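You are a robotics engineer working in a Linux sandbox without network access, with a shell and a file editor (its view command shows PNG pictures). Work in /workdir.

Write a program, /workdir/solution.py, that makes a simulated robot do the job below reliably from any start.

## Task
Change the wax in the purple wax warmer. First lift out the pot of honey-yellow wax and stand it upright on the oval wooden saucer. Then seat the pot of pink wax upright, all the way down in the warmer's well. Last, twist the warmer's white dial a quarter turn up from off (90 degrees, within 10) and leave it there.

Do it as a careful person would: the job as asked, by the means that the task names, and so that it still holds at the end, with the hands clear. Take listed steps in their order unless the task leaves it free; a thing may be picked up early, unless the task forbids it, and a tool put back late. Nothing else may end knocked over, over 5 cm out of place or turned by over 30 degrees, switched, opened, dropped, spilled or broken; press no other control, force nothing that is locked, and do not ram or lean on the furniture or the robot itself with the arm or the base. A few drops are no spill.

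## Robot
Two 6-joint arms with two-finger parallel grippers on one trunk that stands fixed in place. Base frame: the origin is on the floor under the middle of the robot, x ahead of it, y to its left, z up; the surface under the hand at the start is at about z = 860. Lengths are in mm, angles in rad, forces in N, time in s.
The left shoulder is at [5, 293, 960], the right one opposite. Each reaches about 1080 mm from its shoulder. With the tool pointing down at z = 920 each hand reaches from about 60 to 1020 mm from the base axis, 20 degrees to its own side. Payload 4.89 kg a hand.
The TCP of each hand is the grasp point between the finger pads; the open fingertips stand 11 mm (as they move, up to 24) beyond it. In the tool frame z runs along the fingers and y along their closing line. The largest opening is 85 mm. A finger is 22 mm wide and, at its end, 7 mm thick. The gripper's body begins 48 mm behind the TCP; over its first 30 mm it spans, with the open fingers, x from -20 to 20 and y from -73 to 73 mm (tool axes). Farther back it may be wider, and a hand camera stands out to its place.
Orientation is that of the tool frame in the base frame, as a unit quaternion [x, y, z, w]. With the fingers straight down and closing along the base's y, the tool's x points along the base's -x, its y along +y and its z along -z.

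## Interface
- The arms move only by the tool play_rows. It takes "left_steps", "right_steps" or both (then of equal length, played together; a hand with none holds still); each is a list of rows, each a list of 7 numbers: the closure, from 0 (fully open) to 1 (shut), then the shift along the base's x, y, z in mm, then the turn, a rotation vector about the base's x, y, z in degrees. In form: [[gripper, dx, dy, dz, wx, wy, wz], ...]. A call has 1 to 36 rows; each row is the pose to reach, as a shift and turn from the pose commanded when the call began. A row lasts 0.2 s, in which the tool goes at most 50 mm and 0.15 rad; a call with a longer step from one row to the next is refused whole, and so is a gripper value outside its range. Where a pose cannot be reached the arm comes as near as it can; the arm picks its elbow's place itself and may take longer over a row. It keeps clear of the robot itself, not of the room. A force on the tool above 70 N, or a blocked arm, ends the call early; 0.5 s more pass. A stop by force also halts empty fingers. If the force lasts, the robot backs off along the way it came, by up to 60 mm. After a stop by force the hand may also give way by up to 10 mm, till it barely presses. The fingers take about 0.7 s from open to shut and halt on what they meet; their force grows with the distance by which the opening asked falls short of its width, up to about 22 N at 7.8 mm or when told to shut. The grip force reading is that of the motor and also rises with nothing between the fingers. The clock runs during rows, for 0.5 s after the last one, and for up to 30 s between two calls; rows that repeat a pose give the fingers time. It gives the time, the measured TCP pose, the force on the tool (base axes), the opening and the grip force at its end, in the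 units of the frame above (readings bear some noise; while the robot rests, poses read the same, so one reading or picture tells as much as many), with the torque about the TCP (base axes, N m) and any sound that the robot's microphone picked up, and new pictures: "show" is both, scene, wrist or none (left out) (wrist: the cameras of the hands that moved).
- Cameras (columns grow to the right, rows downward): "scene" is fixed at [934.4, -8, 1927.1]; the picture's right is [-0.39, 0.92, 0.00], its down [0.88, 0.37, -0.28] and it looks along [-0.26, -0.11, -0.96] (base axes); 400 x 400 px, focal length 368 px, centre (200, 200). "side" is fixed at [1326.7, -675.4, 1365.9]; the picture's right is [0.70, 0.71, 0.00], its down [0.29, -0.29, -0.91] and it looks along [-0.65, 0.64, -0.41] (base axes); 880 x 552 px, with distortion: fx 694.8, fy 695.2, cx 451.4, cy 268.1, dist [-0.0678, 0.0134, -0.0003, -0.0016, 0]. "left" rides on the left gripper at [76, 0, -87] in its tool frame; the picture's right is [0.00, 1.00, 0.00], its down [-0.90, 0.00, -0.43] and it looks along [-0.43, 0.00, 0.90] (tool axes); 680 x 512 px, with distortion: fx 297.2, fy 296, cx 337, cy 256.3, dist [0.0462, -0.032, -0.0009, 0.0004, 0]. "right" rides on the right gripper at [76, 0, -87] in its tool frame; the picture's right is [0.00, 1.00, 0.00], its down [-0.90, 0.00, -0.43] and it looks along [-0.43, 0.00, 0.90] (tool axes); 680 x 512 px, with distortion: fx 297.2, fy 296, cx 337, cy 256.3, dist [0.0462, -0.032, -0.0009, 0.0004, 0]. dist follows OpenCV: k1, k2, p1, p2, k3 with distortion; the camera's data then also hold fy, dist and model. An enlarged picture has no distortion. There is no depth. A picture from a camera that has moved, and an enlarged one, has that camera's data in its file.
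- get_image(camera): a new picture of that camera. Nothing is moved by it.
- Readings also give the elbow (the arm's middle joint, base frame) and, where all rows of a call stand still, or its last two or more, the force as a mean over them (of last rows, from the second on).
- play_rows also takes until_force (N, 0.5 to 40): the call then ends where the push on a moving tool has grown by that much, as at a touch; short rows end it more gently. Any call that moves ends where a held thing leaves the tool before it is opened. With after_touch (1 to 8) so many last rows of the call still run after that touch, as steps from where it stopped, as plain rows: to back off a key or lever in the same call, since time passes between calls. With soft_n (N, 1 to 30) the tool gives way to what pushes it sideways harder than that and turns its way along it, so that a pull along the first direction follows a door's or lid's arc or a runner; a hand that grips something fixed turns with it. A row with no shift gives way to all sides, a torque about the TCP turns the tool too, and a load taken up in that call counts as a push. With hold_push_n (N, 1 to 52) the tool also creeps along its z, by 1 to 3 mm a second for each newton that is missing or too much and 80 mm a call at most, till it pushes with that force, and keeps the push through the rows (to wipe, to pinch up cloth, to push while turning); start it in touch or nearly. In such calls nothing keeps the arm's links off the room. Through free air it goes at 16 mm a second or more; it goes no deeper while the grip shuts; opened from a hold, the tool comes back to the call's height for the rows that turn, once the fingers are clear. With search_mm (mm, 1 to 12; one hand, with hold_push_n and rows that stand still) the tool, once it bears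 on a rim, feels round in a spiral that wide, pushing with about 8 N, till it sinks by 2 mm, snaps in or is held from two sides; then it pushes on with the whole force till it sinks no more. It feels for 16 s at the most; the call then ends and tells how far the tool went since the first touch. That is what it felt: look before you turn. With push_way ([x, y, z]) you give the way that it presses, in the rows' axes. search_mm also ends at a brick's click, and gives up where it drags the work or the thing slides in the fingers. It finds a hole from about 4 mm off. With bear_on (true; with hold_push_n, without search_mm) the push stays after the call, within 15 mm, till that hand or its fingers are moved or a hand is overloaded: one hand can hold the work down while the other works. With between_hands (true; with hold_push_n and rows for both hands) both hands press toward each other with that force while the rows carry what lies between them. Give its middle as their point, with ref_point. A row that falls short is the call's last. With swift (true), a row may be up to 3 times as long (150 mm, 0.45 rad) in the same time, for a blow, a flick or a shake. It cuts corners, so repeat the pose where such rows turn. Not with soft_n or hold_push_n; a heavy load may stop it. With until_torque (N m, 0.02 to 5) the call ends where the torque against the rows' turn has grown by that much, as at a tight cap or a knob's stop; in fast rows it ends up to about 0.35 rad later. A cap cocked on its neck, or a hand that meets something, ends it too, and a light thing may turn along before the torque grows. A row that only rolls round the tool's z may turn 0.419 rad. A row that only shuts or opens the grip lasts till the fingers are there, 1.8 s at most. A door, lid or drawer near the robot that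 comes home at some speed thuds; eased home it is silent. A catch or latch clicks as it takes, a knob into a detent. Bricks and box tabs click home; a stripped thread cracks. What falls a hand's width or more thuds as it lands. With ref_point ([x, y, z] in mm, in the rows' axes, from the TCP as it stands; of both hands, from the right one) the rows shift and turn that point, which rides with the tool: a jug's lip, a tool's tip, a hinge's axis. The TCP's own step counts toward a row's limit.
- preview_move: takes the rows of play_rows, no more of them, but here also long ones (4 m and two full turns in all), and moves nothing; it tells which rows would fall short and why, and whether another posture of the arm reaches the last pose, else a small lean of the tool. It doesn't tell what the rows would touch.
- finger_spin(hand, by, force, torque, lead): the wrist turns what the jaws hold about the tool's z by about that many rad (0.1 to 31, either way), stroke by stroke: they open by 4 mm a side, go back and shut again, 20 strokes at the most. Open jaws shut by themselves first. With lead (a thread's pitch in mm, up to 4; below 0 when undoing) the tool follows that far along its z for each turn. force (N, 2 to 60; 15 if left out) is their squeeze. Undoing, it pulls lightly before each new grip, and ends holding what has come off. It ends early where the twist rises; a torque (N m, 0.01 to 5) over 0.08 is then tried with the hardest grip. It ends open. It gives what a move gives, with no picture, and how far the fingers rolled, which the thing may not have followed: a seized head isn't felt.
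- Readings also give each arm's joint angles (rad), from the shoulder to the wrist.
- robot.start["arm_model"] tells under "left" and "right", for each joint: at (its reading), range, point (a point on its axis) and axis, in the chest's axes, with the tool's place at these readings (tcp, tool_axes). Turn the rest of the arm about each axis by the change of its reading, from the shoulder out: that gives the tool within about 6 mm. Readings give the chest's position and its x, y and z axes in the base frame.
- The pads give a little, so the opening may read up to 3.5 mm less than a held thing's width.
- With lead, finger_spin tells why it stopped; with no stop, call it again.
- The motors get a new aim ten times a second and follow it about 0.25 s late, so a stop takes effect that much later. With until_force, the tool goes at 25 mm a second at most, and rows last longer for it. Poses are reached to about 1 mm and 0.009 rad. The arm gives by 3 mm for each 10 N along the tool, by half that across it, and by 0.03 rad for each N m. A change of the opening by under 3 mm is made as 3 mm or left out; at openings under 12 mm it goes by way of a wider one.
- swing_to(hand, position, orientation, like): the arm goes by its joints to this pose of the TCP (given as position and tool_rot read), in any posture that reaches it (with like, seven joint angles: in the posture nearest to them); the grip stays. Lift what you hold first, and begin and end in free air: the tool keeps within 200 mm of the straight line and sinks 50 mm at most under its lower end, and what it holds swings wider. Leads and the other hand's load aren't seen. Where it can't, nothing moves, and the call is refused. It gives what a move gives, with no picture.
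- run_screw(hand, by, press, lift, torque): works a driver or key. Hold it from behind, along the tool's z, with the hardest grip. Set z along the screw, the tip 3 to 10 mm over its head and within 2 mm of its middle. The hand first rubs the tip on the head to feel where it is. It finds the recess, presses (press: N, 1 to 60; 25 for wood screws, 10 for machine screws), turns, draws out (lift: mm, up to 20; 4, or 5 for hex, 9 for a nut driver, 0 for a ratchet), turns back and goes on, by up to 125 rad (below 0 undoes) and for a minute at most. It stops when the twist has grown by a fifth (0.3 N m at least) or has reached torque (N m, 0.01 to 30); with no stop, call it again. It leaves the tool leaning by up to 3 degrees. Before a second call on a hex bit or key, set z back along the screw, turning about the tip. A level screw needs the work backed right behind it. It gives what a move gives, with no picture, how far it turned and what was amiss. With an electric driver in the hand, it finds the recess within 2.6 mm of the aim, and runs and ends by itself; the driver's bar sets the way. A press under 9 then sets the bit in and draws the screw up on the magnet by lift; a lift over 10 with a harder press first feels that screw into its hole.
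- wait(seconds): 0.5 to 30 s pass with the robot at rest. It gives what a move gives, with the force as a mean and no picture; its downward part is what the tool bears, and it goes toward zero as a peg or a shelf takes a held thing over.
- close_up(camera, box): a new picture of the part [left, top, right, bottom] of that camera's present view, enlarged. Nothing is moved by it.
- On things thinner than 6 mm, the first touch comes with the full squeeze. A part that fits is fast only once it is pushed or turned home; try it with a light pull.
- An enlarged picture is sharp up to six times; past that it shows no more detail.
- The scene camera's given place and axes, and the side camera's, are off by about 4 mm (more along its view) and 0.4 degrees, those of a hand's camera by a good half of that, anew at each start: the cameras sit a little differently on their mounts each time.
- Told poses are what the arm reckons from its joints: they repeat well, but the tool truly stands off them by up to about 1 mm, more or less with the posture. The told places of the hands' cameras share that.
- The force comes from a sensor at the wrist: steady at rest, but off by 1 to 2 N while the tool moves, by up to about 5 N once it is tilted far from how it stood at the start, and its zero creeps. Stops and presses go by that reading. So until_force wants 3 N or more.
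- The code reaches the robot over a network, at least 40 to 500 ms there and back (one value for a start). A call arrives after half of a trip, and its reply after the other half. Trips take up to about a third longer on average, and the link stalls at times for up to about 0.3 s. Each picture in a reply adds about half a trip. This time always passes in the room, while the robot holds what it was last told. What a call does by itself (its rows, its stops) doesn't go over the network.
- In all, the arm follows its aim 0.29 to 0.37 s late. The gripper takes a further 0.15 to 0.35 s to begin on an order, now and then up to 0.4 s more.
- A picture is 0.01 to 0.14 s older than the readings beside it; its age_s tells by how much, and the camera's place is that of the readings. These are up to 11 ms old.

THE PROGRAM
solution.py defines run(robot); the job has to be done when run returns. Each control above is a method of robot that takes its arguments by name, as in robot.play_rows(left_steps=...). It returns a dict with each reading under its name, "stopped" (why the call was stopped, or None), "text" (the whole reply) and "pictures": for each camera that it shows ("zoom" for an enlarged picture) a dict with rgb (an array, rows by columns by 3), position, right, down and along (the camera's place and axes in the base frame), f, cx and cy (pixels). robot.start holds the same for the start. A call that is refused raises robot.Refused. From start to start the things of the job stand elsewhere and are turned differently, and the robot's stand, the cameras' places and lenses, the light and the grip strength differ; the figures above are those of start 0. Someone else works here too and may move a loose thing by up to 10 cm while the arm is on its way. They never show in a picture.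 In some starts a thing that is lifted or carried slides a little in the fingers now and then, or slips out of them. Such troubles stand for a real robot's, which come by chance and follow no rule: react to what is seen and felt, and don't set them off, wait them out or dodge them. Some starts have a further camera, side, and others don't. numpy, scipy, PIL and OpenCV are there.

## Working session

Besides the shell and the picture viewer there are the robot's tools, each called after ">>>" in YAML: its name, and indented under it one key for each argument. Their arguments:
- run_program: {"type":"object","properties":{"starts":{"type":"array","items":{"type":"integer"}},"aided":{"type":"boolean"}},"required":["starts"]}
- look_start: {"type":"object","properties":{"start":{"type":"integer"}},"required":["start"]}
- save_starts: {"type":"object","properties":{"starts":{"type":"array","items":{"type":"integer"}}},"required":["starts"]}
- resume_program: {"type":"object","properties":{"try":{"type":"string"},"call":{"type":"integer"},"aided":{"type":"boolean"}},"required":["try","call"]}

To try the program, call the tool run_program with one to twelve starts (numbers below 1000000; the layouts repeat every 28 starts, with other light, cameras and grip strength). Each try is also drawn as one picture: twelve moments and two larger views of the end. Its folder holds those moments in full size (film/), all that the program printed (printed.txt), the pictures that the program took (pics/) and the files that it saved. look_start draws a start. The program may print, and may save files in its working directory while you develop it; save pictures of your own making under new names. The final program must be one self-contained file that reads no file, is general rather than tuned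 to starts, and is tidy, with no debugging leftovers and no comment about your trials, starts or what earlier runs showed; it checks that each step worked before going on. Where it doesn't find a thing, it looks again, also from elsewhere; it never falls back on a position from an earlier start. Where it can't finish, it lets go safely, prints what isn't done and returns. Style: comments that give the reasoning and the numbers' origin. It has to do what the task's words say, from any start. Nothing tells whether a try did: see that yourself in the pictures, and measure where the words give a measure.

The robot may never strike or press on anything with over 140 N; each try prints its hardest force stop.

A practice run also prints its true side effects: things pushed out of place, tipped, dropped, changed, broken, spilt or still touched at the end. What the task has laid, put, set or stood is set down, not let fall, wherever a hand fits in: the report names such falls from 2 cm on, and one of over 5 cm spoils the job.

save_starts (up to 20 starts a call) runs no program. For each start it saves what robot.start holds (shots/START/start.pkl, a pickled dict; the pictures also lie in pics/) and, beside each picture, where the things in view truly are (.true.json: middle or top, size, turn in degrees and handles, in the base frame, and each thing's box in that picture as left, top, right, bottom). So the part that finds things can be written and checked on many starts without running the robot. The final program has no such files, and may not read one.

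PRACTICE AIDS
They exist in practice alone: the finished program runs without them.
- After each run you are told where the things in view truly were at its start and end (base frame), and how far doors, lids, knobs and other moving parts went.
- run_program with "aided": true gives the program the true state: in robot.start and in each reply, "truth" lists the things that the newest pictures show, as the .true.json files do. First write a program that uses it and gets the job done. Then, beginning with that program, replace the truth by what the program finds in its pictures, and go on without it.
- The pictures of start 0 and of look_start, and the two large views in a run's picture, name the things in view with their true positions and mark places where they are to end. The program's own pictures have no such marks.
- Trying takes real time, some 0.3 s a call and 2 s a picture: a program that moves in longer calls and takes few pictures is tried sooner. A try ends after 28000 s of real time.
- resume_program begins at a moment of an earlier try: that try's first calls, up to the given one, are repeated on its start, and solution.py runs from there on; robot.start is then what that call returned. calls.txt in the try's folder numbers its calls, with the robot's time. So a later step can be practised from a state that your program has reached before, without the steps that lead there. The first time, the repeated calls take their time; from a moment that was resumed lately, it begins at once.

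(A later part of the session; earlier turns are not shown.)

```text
truly, at the start (base frame, mm): honey wax pot middle [1032.0, -184.0, 948.0], turned -45.0 degrees; soap saucer middle [621.0, -443.0, 864.0], turned 34.0 degrees; rose wax pot middle [763.0, -332.0, 915.0], turned -28.0 degrees; wax warmer dial middle [966.0, -250.0, 898.0], turned to 0.0 degrees (shut 0.0, open 180.0); skin care fridge door middle [620.0, 67.0, 991.0], turned to 0.0 degrees (shut 0.0, open 110.0); jade face stone middle [535.0, -10.0, 864.0], turned -30.0 degrees; clay mask jar cap middle [601.0, -78.0, 902.0], turned -45.0 degrees; clay mask jar middle [601.0, -78.0, 882.0], turned -45.0 degrees; skin care fridge middle [704.0, 152.0, 995.0], turned -45.0 degrees; gold ring middle [725.0, 241.0, 1282.0], turned -41.0 degrees; filling cup middle [728.0, -177.0, 903.0], turned -45.0 degrees; jewellery chest bottom drawer middle [779.0, 227.0, 1285.0], slid to 0.0 (shut 0.0, open 90.0)
truly, at the end (base frame, mm): honey wax pot middle [622.0, -441.0, 924.0], turned -45.0 degrees; soap saucer middle [621.0, -443.0, 864.0], turned 34.0 degrees; rose wax pot middle [1033.0, -184.0, 949.0], turned -58.0 degrees; wax warmer dial middle [965.0, -250.0, 898.0], turned to 89.9 degrees (shut 0.0, open 180.0); skin care fridge door middle [620.0, 67.0, 991.0], turned to 0.0 degrees (shut 0.0, open 110.0); jade face stone middle [535.0, -10.0, 864.0], turned -30.0 degrees; clay mask jar cap middle [601.0, -78.0, 902.0], turned -45.0 degrees; clay mask jar middle [601.0, -78.0, 882.0], turned -45.0 degrees; skin care fridge middle [704.0, 152.0, 995.0], turned -45.0 degrees; gold ring middle [725.0, 241.0, 1282.0], turned -41.0 degrees; filling cup middle [728.0, -177.0, 903.0], turned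 -45.0 degrees; jewellery chest bottom drawer middle [779.0, 227.0, 1285.0], slid to 0.0 (shut 0.0, open 90.0)
truly, parts that move: wax warmer dial turns from 0 (shut) to 180 (open) degrees: 0 at the start, 0 to 89.9 on the way, 89.9 at the end; skin care fridge door turns from 0 (shut) to 110 (open) degrees: 0 at the start, 0 to 0 on the way, 0 at the end; jewellery chest bottom drawer slides from 0 (shut) to 90 (open) mm: 0 at the start, 0 to 0 on the way, 0 at the end; facial steamer nozzle turns from -25 (shut) to 20 (open) degrees: 0.2 at the start, 0.2 to 0.2 on the way, 0.2 at the end; facial steamer switch turns from -11 (shut) to 11 (open) degrees: -11 at the start, -11 to -11 on the way, -11 at the end; make-up chest top drawer slides from 0 (shut) to 540 (open) mm: 0 at the start, 0 to 0 on the way, 0 at the end; night mask tube flip top turns from 0 (shut) to 150 (open) degrees: -0 at the start, -0 to -0 on the way, -0 at the end
Done: stand the pot of honey wax on the saucer.
Done: seat the pot of pink wax in the warmer.
Done: turn the dial a quarter turn up.
Done: leave both pots in their places, with the hands clear.

start 102: the program ran to its end; ended at 119 s after 55 calls; force stops 0; side effects: none; picture: runs/022_start102/film.png
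truly, at the start (base frame, mm): honey wax pot middle [997.0, -148.0, 948.0], turned -45.0 degrees; soap saucer middle [405.0, -185.0, 864.0], turned 63.0 degrees; rose wax pot middle [756.0, -487.0, 915.0], turned 17.0 degrees; wax warmer well top [997.0, -148.0, 894.0], turned -45.0 degrees; wax warmer dial middle [931.0, -215.0, 898.0], turned to 0.0 degrees (shut 0.0, open 180.0); skin care fridge door middle [584.0, 103.0, 991.0], turned to 0.0 degrees (shut 0.0, open 110.0); eye gel jar middle [636.0, 212.0, 1010.0], turned -45.0 degrees; clay mask jar cap middle [566.0, -42.0, 902.0], turned -45.0 degrees; skin care fridge middle [668.0, 187.0, 995.0], turned -45.0 degrees; jade face stone middle [500.0, 26.0, 864.0], turned -30.0 degrees; clay mask jar middle [566.0, -42.0, 882.0], turned -45.0 degrees; gold ring middle [752.0, 203.0, 1282.0], turned -47.0 degrees; facial steamer nozzle middle [786.0, -49.0, 1044.0], turned to 0.2 degrees (shut -25.0, open 20.0); jewellery chest bottom drawer middle [743.0, 263.0, 1285.0], slid to 0.0 (shut 0.0, open 90.0); jewellery chest middle drawer middle [743.0, 263.0, 1327.0], slid to 0.0 (shut 0.0, open 90.0); jewellery chest middle [746.0, 265.0, 1335.0], turned -45.0 degrees
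truly, at the end (base frame, mm): honey wax pot middle [405.0, -183.0, 924.0], turned 1.0 degrees; soap saucer middle [405.0, -185.0, 864.0], turned 63.0 degrees; rose wax pot middle [997.0, -148.0, 949.0], turned 17.0 degrees; wax warmer dial middle [930.0, -215.0, 898.0], turned to 89.7 degrees (shut 0.0, open 180.0); skin care fridge door middle [584.0, 103.0, 991.0], turned to 0.0 degrees (shut 0.0, open 110.0); eye gel jar middle [636.0, 212.0, 1010.0], turned -45.0 degrees; clay mask jar cap middle [566.0, -42.0, 902.0], turned -45.0 degrees; skin care fridge middle [668.0, 187.0, 995.0], turned -45.0 degrees; jade face stone middle [500.0, 26.0, 864.0], turned -30.0 degrees; clay mask jar middle [566.0, -42.0, 882.0], turned -45.0 degrees; gold ring middle [752.0, 203.0, 1282.0], turned -47.0 degrees; facial steamer nozzle middle [786.0, -49.0, 1044.0], turned to 0.2 degrees (shut -25.0, open 20.0); jewellery chest bottom drawer middle [743.0, 263.0, 1285.0], slid to 0.0 (shut 0.0, open 90.0); jewellery chest middle drawer middle [743.0, 263.0, 1327.0], slid to 0.0 (shut 0.0, open 90.0); jewellery chest middle [746.0, 265.0, 1335.0], turned -45.0 degrees; filling cup middle [693.0, -141.0, 903.0], turned -45.0 degrees
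truly, parts that move: wax warmer dial turns from 0 (shut) to 180 (open) degrees: 0 at the start, 0 to 89.7 on the way, 89.7 at the end; skin care fridge door turns from 0 (shut) to 110 (open) degrees: 0 at the start, 0 to 0 on the way, 0 at the end; facial steamer nozzle turns from -25 (shut) to 20 (open) degrees: 0.2 at the start, 0.2 to 0.2 on the way, 0.2 at the end; jewellery chest bottom drawer slides from 0 (shut) to 90 (open) mm: 0 at the start, 0 to 0 on the way, 0 at the end; jewellery chest middle drawer slides from 0 (shut) to 90 (open) mm: 0 at the start, 0 to 0 on the way, 0 at the end; make-up chest top drawer slides from 0 (shut) to 540 (open) mm: 0 at the start, 0 to 0 on the way, 0 at the end; night mask tube flip top turns from 0 (shut) to 150 (open) degrees: -0 at the start, -0 to -0 on the way, -0 at the end; facial steamer switch turns from -11 (shut) to 11 (open) degrees: -11 at the start, -11 to -11 on the way, -11 at the end
Done: stand the pot of honey wax on the saucer.
Done: seat the pot of pink wax in the warmer.
Done: turn the dial a quarter turn up.
Done: leave both pots in their places, with the hands clear.

start 103: the program ran to its end; ended at 104 s after 56 calls; force stops 0; side effects: none; picture: runs/022_start103/film.png
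truly, at the start (base frame, mm): honey wax pot middle [997.0, -148.0, 948.0], turned -45.0 degrees; soap saucer middle [421.0, -238.0, 864.0], turned -122.0 degrees; rose wax pot middle [703.0, -345.0, 915.0], turned 19.0 degrees; wax warmer well top [997.0, -148.0, 894.0], turned -45.0 degrees; wax warmer dial middle [931.0, -215.0, 898.0], turned to 0.0 degrees (shut 0.0, open 180.0); skin care fridge door middle [584.0, 103.0, 991.0], turned to 0.0 degrees (shut 0.0, open 110.0); eye gel jar cap middle [636.0, 212.0, 1026.0], turned -45.0 degrees; skin care fridge middle [668.0, 187.0, 995.0], turned -45.0 degrees; clay mask jar cap middle [566.0, -42.0, 902.0], turned -45.0 degrees; jade face stone middle [500.0, 26.0, 864.0], turned -30.0 degrees; clay mask jar middle [566.0, -42.0, 882.0], turned -45.0 degrees; jewellery chest bottom drawer middle [743.0, 263.0, 1285.0], slid to 0.0 (shut 0.0, open 90.0); facial steamer nozzle middle [786.0, -49.0, 1044.0], turned to 0.2 degrees (shut -25.0, open 20.0); jewellery chest middle drawer middle [743.0, 263.0, 1327.0], slid to 0.0 (shut 0.0, open 90.0); jewellery chest middle [746.0, 265.0, 1335.0], turned -45.0 degrees; jewellery chest top drawer middle [743.0, 263.0, 1369.0], slid to 0.0 (shut 0.0, open 90.0)
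truly, at the end (base frame, mm): honey wax pot middle [420.0, -238.0, 924.0], turned 1.0 degrees; soap saucer middle [421.0, -238.0, 864.0], turned -122.0 degrees; rose wax pot middle [997.0, -149.0, 949.0], turned 19.0 degrees; wax warmer well top [997.0, -149.0, 894.0], turned -45.0 degrees; wax warmer dial middle [930.0, -215.0, 898.0], turned to 89.8 degrees (shut 0.0, open 180.0); skin care fridge door middle [584.0, 103.0, 991.0], turned to 0.0 degrees (shut 0.0, open 110.0); eye gel jar cap middle [636.0, 212.0, 1026.0], turned -45.0 degrees; skin care fridge middle [668.0, 187.0, 995.0], turned -45.0 degrees; clay mask jar cap middle [566.0, -42.0, 902.0], turned -45.0 degrees; jade face stone middle [500.0, 26.0, 864.0], turned -30.0 degrees; clay mask jar middle [566.0, -42.0, 882.0], turned -45.0 degrees; jewellery chest bottom drawer middle [743.0, 263.0, 1285.0], slid to 0.0 (shut 0.0, open 90.0); facial steamer nozzle middle [786.0, -49.0, 1044.0], turned to 0.2 degrees (shut -25.0, open 20.0); jewellery chest middle drawer middle [743.0, 263.0, 1327.0], slid to 0.0 (shut 0.0, open 90.0); jewellery chest middle [746.0, 265.0, 1335.0], turned -45.0 degrees; jewellery chest top drawer middle [743.0, 263.0, 1369.0], slid to 0.0 (shut 0.0, open 90.0)
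truly, parts that move: wax warmer dial turns from 0 (shut) to 180 (open) degrees: 0 at the start, 0 to 89.8 on the way, 89.8 at the end; skin care fridge door turns from 0 (shut) to 110 (open) degrees: 0 at the start, 0 to 0 on the way, 0 at the end; jewellery chest bottom drawer slides from 0 (shut) to 90 (open) mm: 0 at the start, 0 to 0 on the way, 0 at the end; facial steamer nozzle turns from -25 (shut) to 20 (open) degrees: 0.2 at the start, 0.2 to 0.2 on the way, 0.2 at the end; jewellery chest middle drawer slides from 0 (shut) to 90 (open) mm: 0 at the start, 0 to 0 on the way, 0 at the end; jewellery chest top drawer slides from 0 (shut) to 90 (open) mm: 0 at the start, 0 to 0 on the way, 0 at the end; make-up chest top drawer slides from 0 (shut) to 540 (open) mm: 0 at the start, 0 to 0 on the way, 0 at the end; night mask tube flip top turns from 0 (shut) to 150 (open) degrees: -0 at the start, -0 to -0 on the way, -0 at the end
Done: stand the pot of honey wax on the saucer.
Done: seat the pot of pink wax in the warmer.
Done: turn the dial a quarter turn up.
Done: leave both pots in their places, with the hands clear.

start 106: the program ran to its end; ended at 111 s after 56 calls; force stops 0; side effects: none; picture: runs/022_start106/film.png
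truly, at the start (base frame, mm): honey wax pot middle [1068.0, -148.0, 948.0], turned -45.0 degrees; soap saucer middle [503.0, -274.0, 864.0], turned -49.0 degrees; rose wax pot middle [709.0, -288.0, 915.0], turned -179.0 degrees; wax warmer well top [1068.0, -148.0, 894.0], turned -45.0 degrees; wax warmer dial middle [1001.0, -215.0, 898.0], turned to 0.0 degrees (shut 0.0, open 180.0); skin care fridge door middle [655.0, 103.0, 991.0], turned to 0.0 degrees (shut 0.0, open 110.0); eye gel jar middle [707.0, 212.0, 1010.0], turned -45.0 degrees; jade face stone middle [570.0, 26.0, 864.0], turned -30.0 degrees; filling cup middle [764.0, -141.0, 903.0], turned -45.0 degrees
truly, at the end (base frame, mm): honey wax pot middle [504.0, -274.0, 924.0], turned -88.0 degrees; soap saucer middle [503.0, -274.0, 864.0], turned -49.0 degrees; rose wax pot middle [1069.0, -149.0, 949.0], turned -88.0 degrees; wax warmer well top [1068.0, -149.0, 894.0], turned -44.0 degrees; wax warmer dial middle [1002.0, -216.0, 898.0], turned to 90.8 degrees (shut 0.0, open 180.0); skin care fridge door middle [655.0, 103.0, 991.0], turned to 0.0 degrees (shut 0.0, open 110.0); eye gel jar middle [707.0, 212.0, 1010.0], turned -45.0 degrees; jade face stone middle [570.0, 26.0, 864.0], turned -30.0 degrees; filling cup middle [764.0, -141.0, 903.0], turned -45.0 degrees
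truly, parts that move: wax warmer dial turns from 0 (shut) to 180 (open) degrees: 0 at the start, 0 to 90.8 on the way, 90.8 at the end; skin care fridge door turns from 0 (shut) to 110 (open) degrees: 0 at the start, 0 to 0 on the way, 0 at the end; facial steamer nozzle turns from -25 (shut) to 20 (open) degrees: 0.2 at the start, 0.2 to 0.2 on the way, 0.2 at the end; facial steamer switch turns from -11 (shut) to 11 (open) degrees: -11 at the start, -11 to -11 on the way, -11 at the end; make-up chest top drawer slides from 0 (shut) to 540 (open) mm: 0 at the start, 0 to 0 on the way, 0 at the end; night mask tube flip top turns from 0 (shut) to 150 (open) degrees: -0 at the start, -0 to -0 on the way, -0 at the end
Done: stand the pot of honey wax on the saucer.
Done: seat the pot of pink wax in the warmer.
Done: turn the dial a quarter turn up.
Done: leave both pots in their places, with the hands clear.

start 150: the program ran to its end; ended at 116 s after 63 calls; force stops 0; side effects: none; picture: runs/022_start150/film.png
truly, at the start (base frame, mm): honey wax pot middle [810.0, 700.0, 948.0], turned 0.0 degrees; soap saucer middle [469.0, 323.0, 864.0], turned 99.0 degrees; rose wax pot middle [811.0, 274.0, 915.0], turned 114.0 degrees; wax warmer dial middle [810.0, 606.0, 898.0], turned to 0.0 degrees (shut 0.0, open 180.0); facial steamer nozzle middle [590.0, 621.0, 1044.0], turned to 0.2 degrees (shut -25.0, open 20.0); skin care fridge door middle [341.0, 586.0, 991.0], turned to 0.0 degrees (shut 0.0, open 110.0); face wash bottle middle [495.0, 794.0, 1342.0], turned -1.0 degrees; skin care fridge middle [340.0, 705.0, 995.0], turned 0.0 degrees; clay mask jar cap middle [430.0, 470.0, 902.0], turned 0.0 degrees; eye cream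 jar middle [575.0, 785.0, 1293.0], turned 28.0 degrees; eye cream jar cap middle [575.0, 785.0, 1314.0], turned 28.0 degrees; jewellery chest bottom drawer middle [340.0, 811.0, 1285.0], slid to 0.0 (shut 0.0, open 90.0); jewellery chest middle drawer middle [340.0, 811.0, 1327.0], slid to 0.0 (shut 0.0, open 90.0); clay mask jar middle [430.0, 470.0, 882.0], turned 0.0 degrees; jewellery chest middle [340.0, 815.0, 1335.0], turned 0.0 degrees; facial steamer switch middle [558.0, 620.0, 902.0], turned to -11.0 degrees (shut -11.0, open 11.0)
truly, at the end (base frame, mm): honey wax pot middle [469.0, 323.0, 924.0], turned 30.0 degrees; soap saucer middle [469.0, 323.0, 864.0], turned 99.0 degrees; rose wax pot middle [810.0, 698.0, 949.0], turned -171.0 degrees; wax warmer dial middle [811.0, 604.0, 898.0], turned to 89.3 degrees (shut 0.0, open 180.0); facial steamer nozzle middle [590.0, 621.0, 1044.0], turned to 0.2 degrees (shut -25.0, open 20.0); skin care fridge door middle [341.0, 586.0, 991.0], turned to 0.0 degrees (shut 0.0, open 110.0); eye cream jar middle [575.0, 785.0, 1293.0], turned 28.0 degrees; eye cream jar cap middle [575.0, 785.0, 1314.0], turned 28.0 degrees; face wash bottle middle [495.0, 794.0, 1342.0], turned -1.0 degrees; clay mask jar cap middle [430.0, 470.0, 902.0], turned 0.0 degrees; skin care fridge middle [340.0, 705.0, 995.0], turned 0.0 degrees; filling cup middle [590.0, 490.0, 903.0], turned 0.0 degrees; facial steamer switch middle [558.0, 620.0, 902.0], turned to -11.0 degrees (shut -11.0, open 11.0); jewellery chest bottom drawer middle [340.0, 811.0, 1285.0], slid to 0.0 (shut 0.0, open 90.0); clay mask jar middle [430.0, 470.0, 882.0], turned 0.0 degrees; jewellery chest middle drawer middle [340.0, 811.0, 1327.0], slid to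 0.0 (shut 0.0, open 90.0)
truly, parts that move: wax warmer dial turns from 0 (shut) to 180 (open) degrees: 0 at the start, 0 to 89.3 on the way, 89.3 at the end; facial steamer nozzle turns from -25 (shut) to 20 (open) degrees: 0.2 at the start, 0.2 to 0.2 on the way, 0.2 at the end; skin care fridge door turns from 0 (shut) to 110 (open) degrees: 0 at the start, 0 to 0 on the way, 0 at the end; jewellery chest bottom drawer slides from 0 (shut) to 90 (open) mm: 0 at the start, 0 to 0 on the way, 0 at the end; jewellery chest middle drawer slides from 0 (shut) to 90 (open) mm: 0 at the start, 0 to 0 on the way, 0 at the end; facial steamer switch turns from -11 (shut) to 11 (open) degrees: -11 at the start, -11 to -11 on the way, -11 at the end; nail lamp start button slides from 0 (shut) to 4 (open) mm: -0 at the start, -0 to -0 on the way, -0 at the end; make-up chest top drawer slides from 0 (shut) to 540 (open) mm: 0 at the start, 0 to 0 on the way, 0 at the end
Done: stand the pot of honey wax on the saucer.
Done: seat the pot of pink wax in the warmer.
Done: turn the dial a quarter turn up.
Done: leave both pots in their places, with the hands clear.
```

View /workdir/runs/022_start99/film.png

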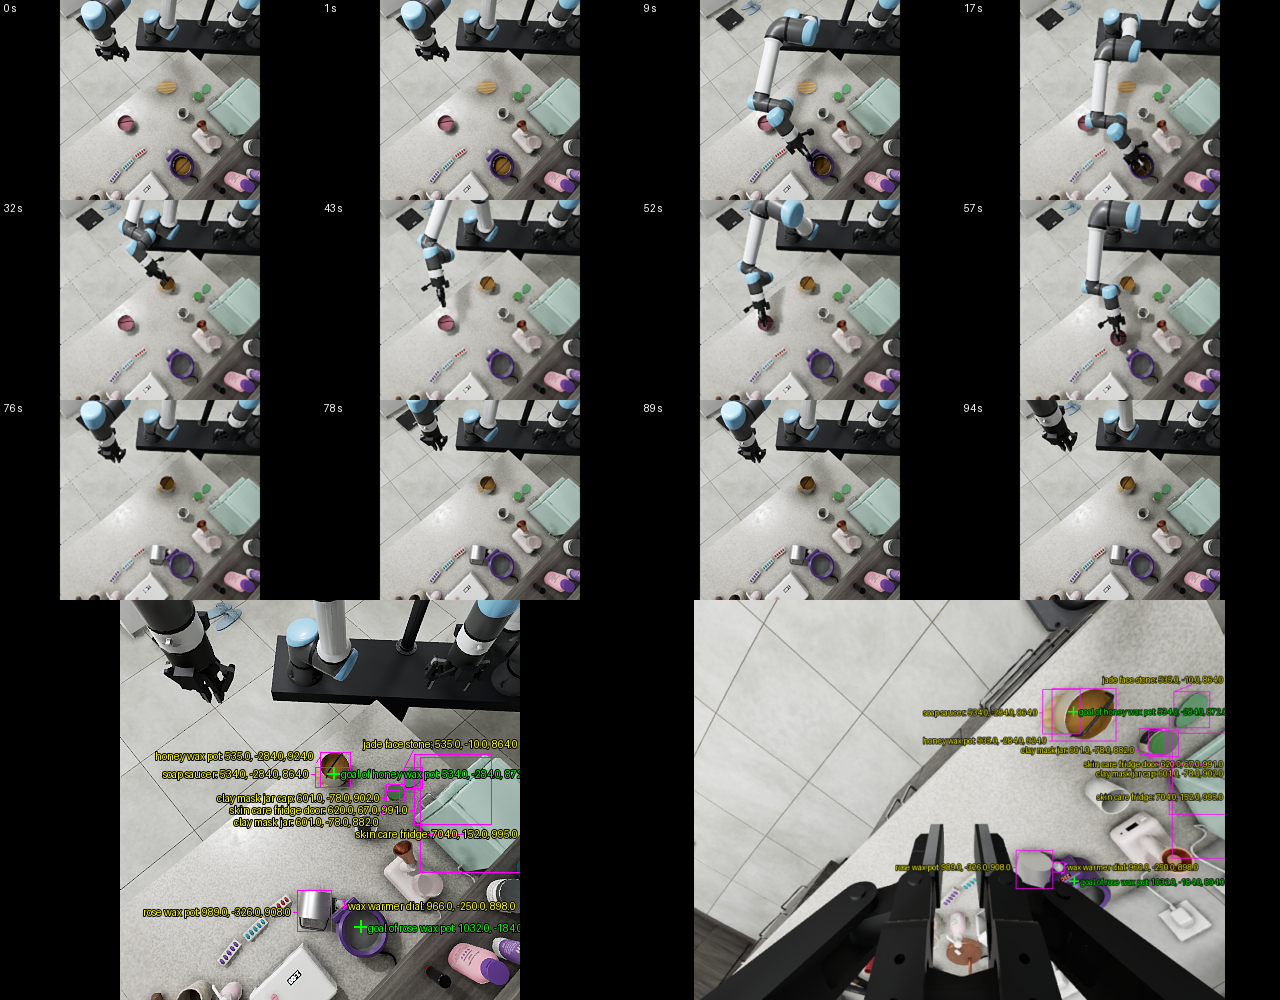

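```bash
cd /workdir/runs/022_start99 && ls . pics film; cut -c1-260 calls.txt | tail -22; cat printed.txt
```

```text
.:
calls.txt
film
film.png
pics
printed.txt
solution.py

film:
00_0s.png
01_1s.png
02_9s.png
03_17s.png
04_32s.png
05_43s.png
06_52s.png
07_57s.png
08_76s.png
09_78s.png
10_89s.png
11_94s.png

pics:
000_left.json
000_left.png
000_right.json
000_right.png
000_scene.json
000_scene.png
000_side.json
000_side.png
001_scene.json
001_scene.png
002_zoom.json
002_zoom.png
003_zoom.json
003_zoom.png
004_zoom.json
004_zoom.png
005_zoom.json
005_zoom.png
008_right.json
008_right.png
009_scene.json
009_scene.png
011_right.json
011_right.png
018_right.json
018_right.png
024_right.json
024_right.png
027_right.json
027_right.png
028_scene.json
028_scene.png
030_right.json
030_right.png
037_right.json
037_right.png
042_right.json
042_right.png
046_scene.json
046_scene.png
047_zoom.json
047_zoom.png
050_right.json
050_right.png
051_scene.json
051_scene.png
21 43.3 s play_rows
22 43.6 s get_image
23 44.0 s get_image
24 46.0 s play_rows
25 46.2 s get_image
26 48.0 s play_rows
27 51.7 s play_rows
28 53.5 s play_rows
29 56.9 s play_rows
30 57.2 s get_image
31 59.4 s play_rows
32 61.0 s play_rows
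33 64.3 s play_rows
34 64.5 s get_image
35 76.0 s play_rows
36 77.7 s play_rows
37 77.9 s get_image
38 86.5 s close_up
39 88.4 s play_rows
40 88.6 s get_image
41 89.1 s get_image
42 93.4 s play_rows
Done: stand the pot of honey wax on the saucer.
Trying again: the pot of pink wax slipped out of the fingers.
Giving up: there is no room to move the pot of pink wax.
Not done: seat the pot of pink wax in the warmer.
Not done: turn the dial a quarter turn up.
Not done: leave both pots in their places, with the hands clear.
```

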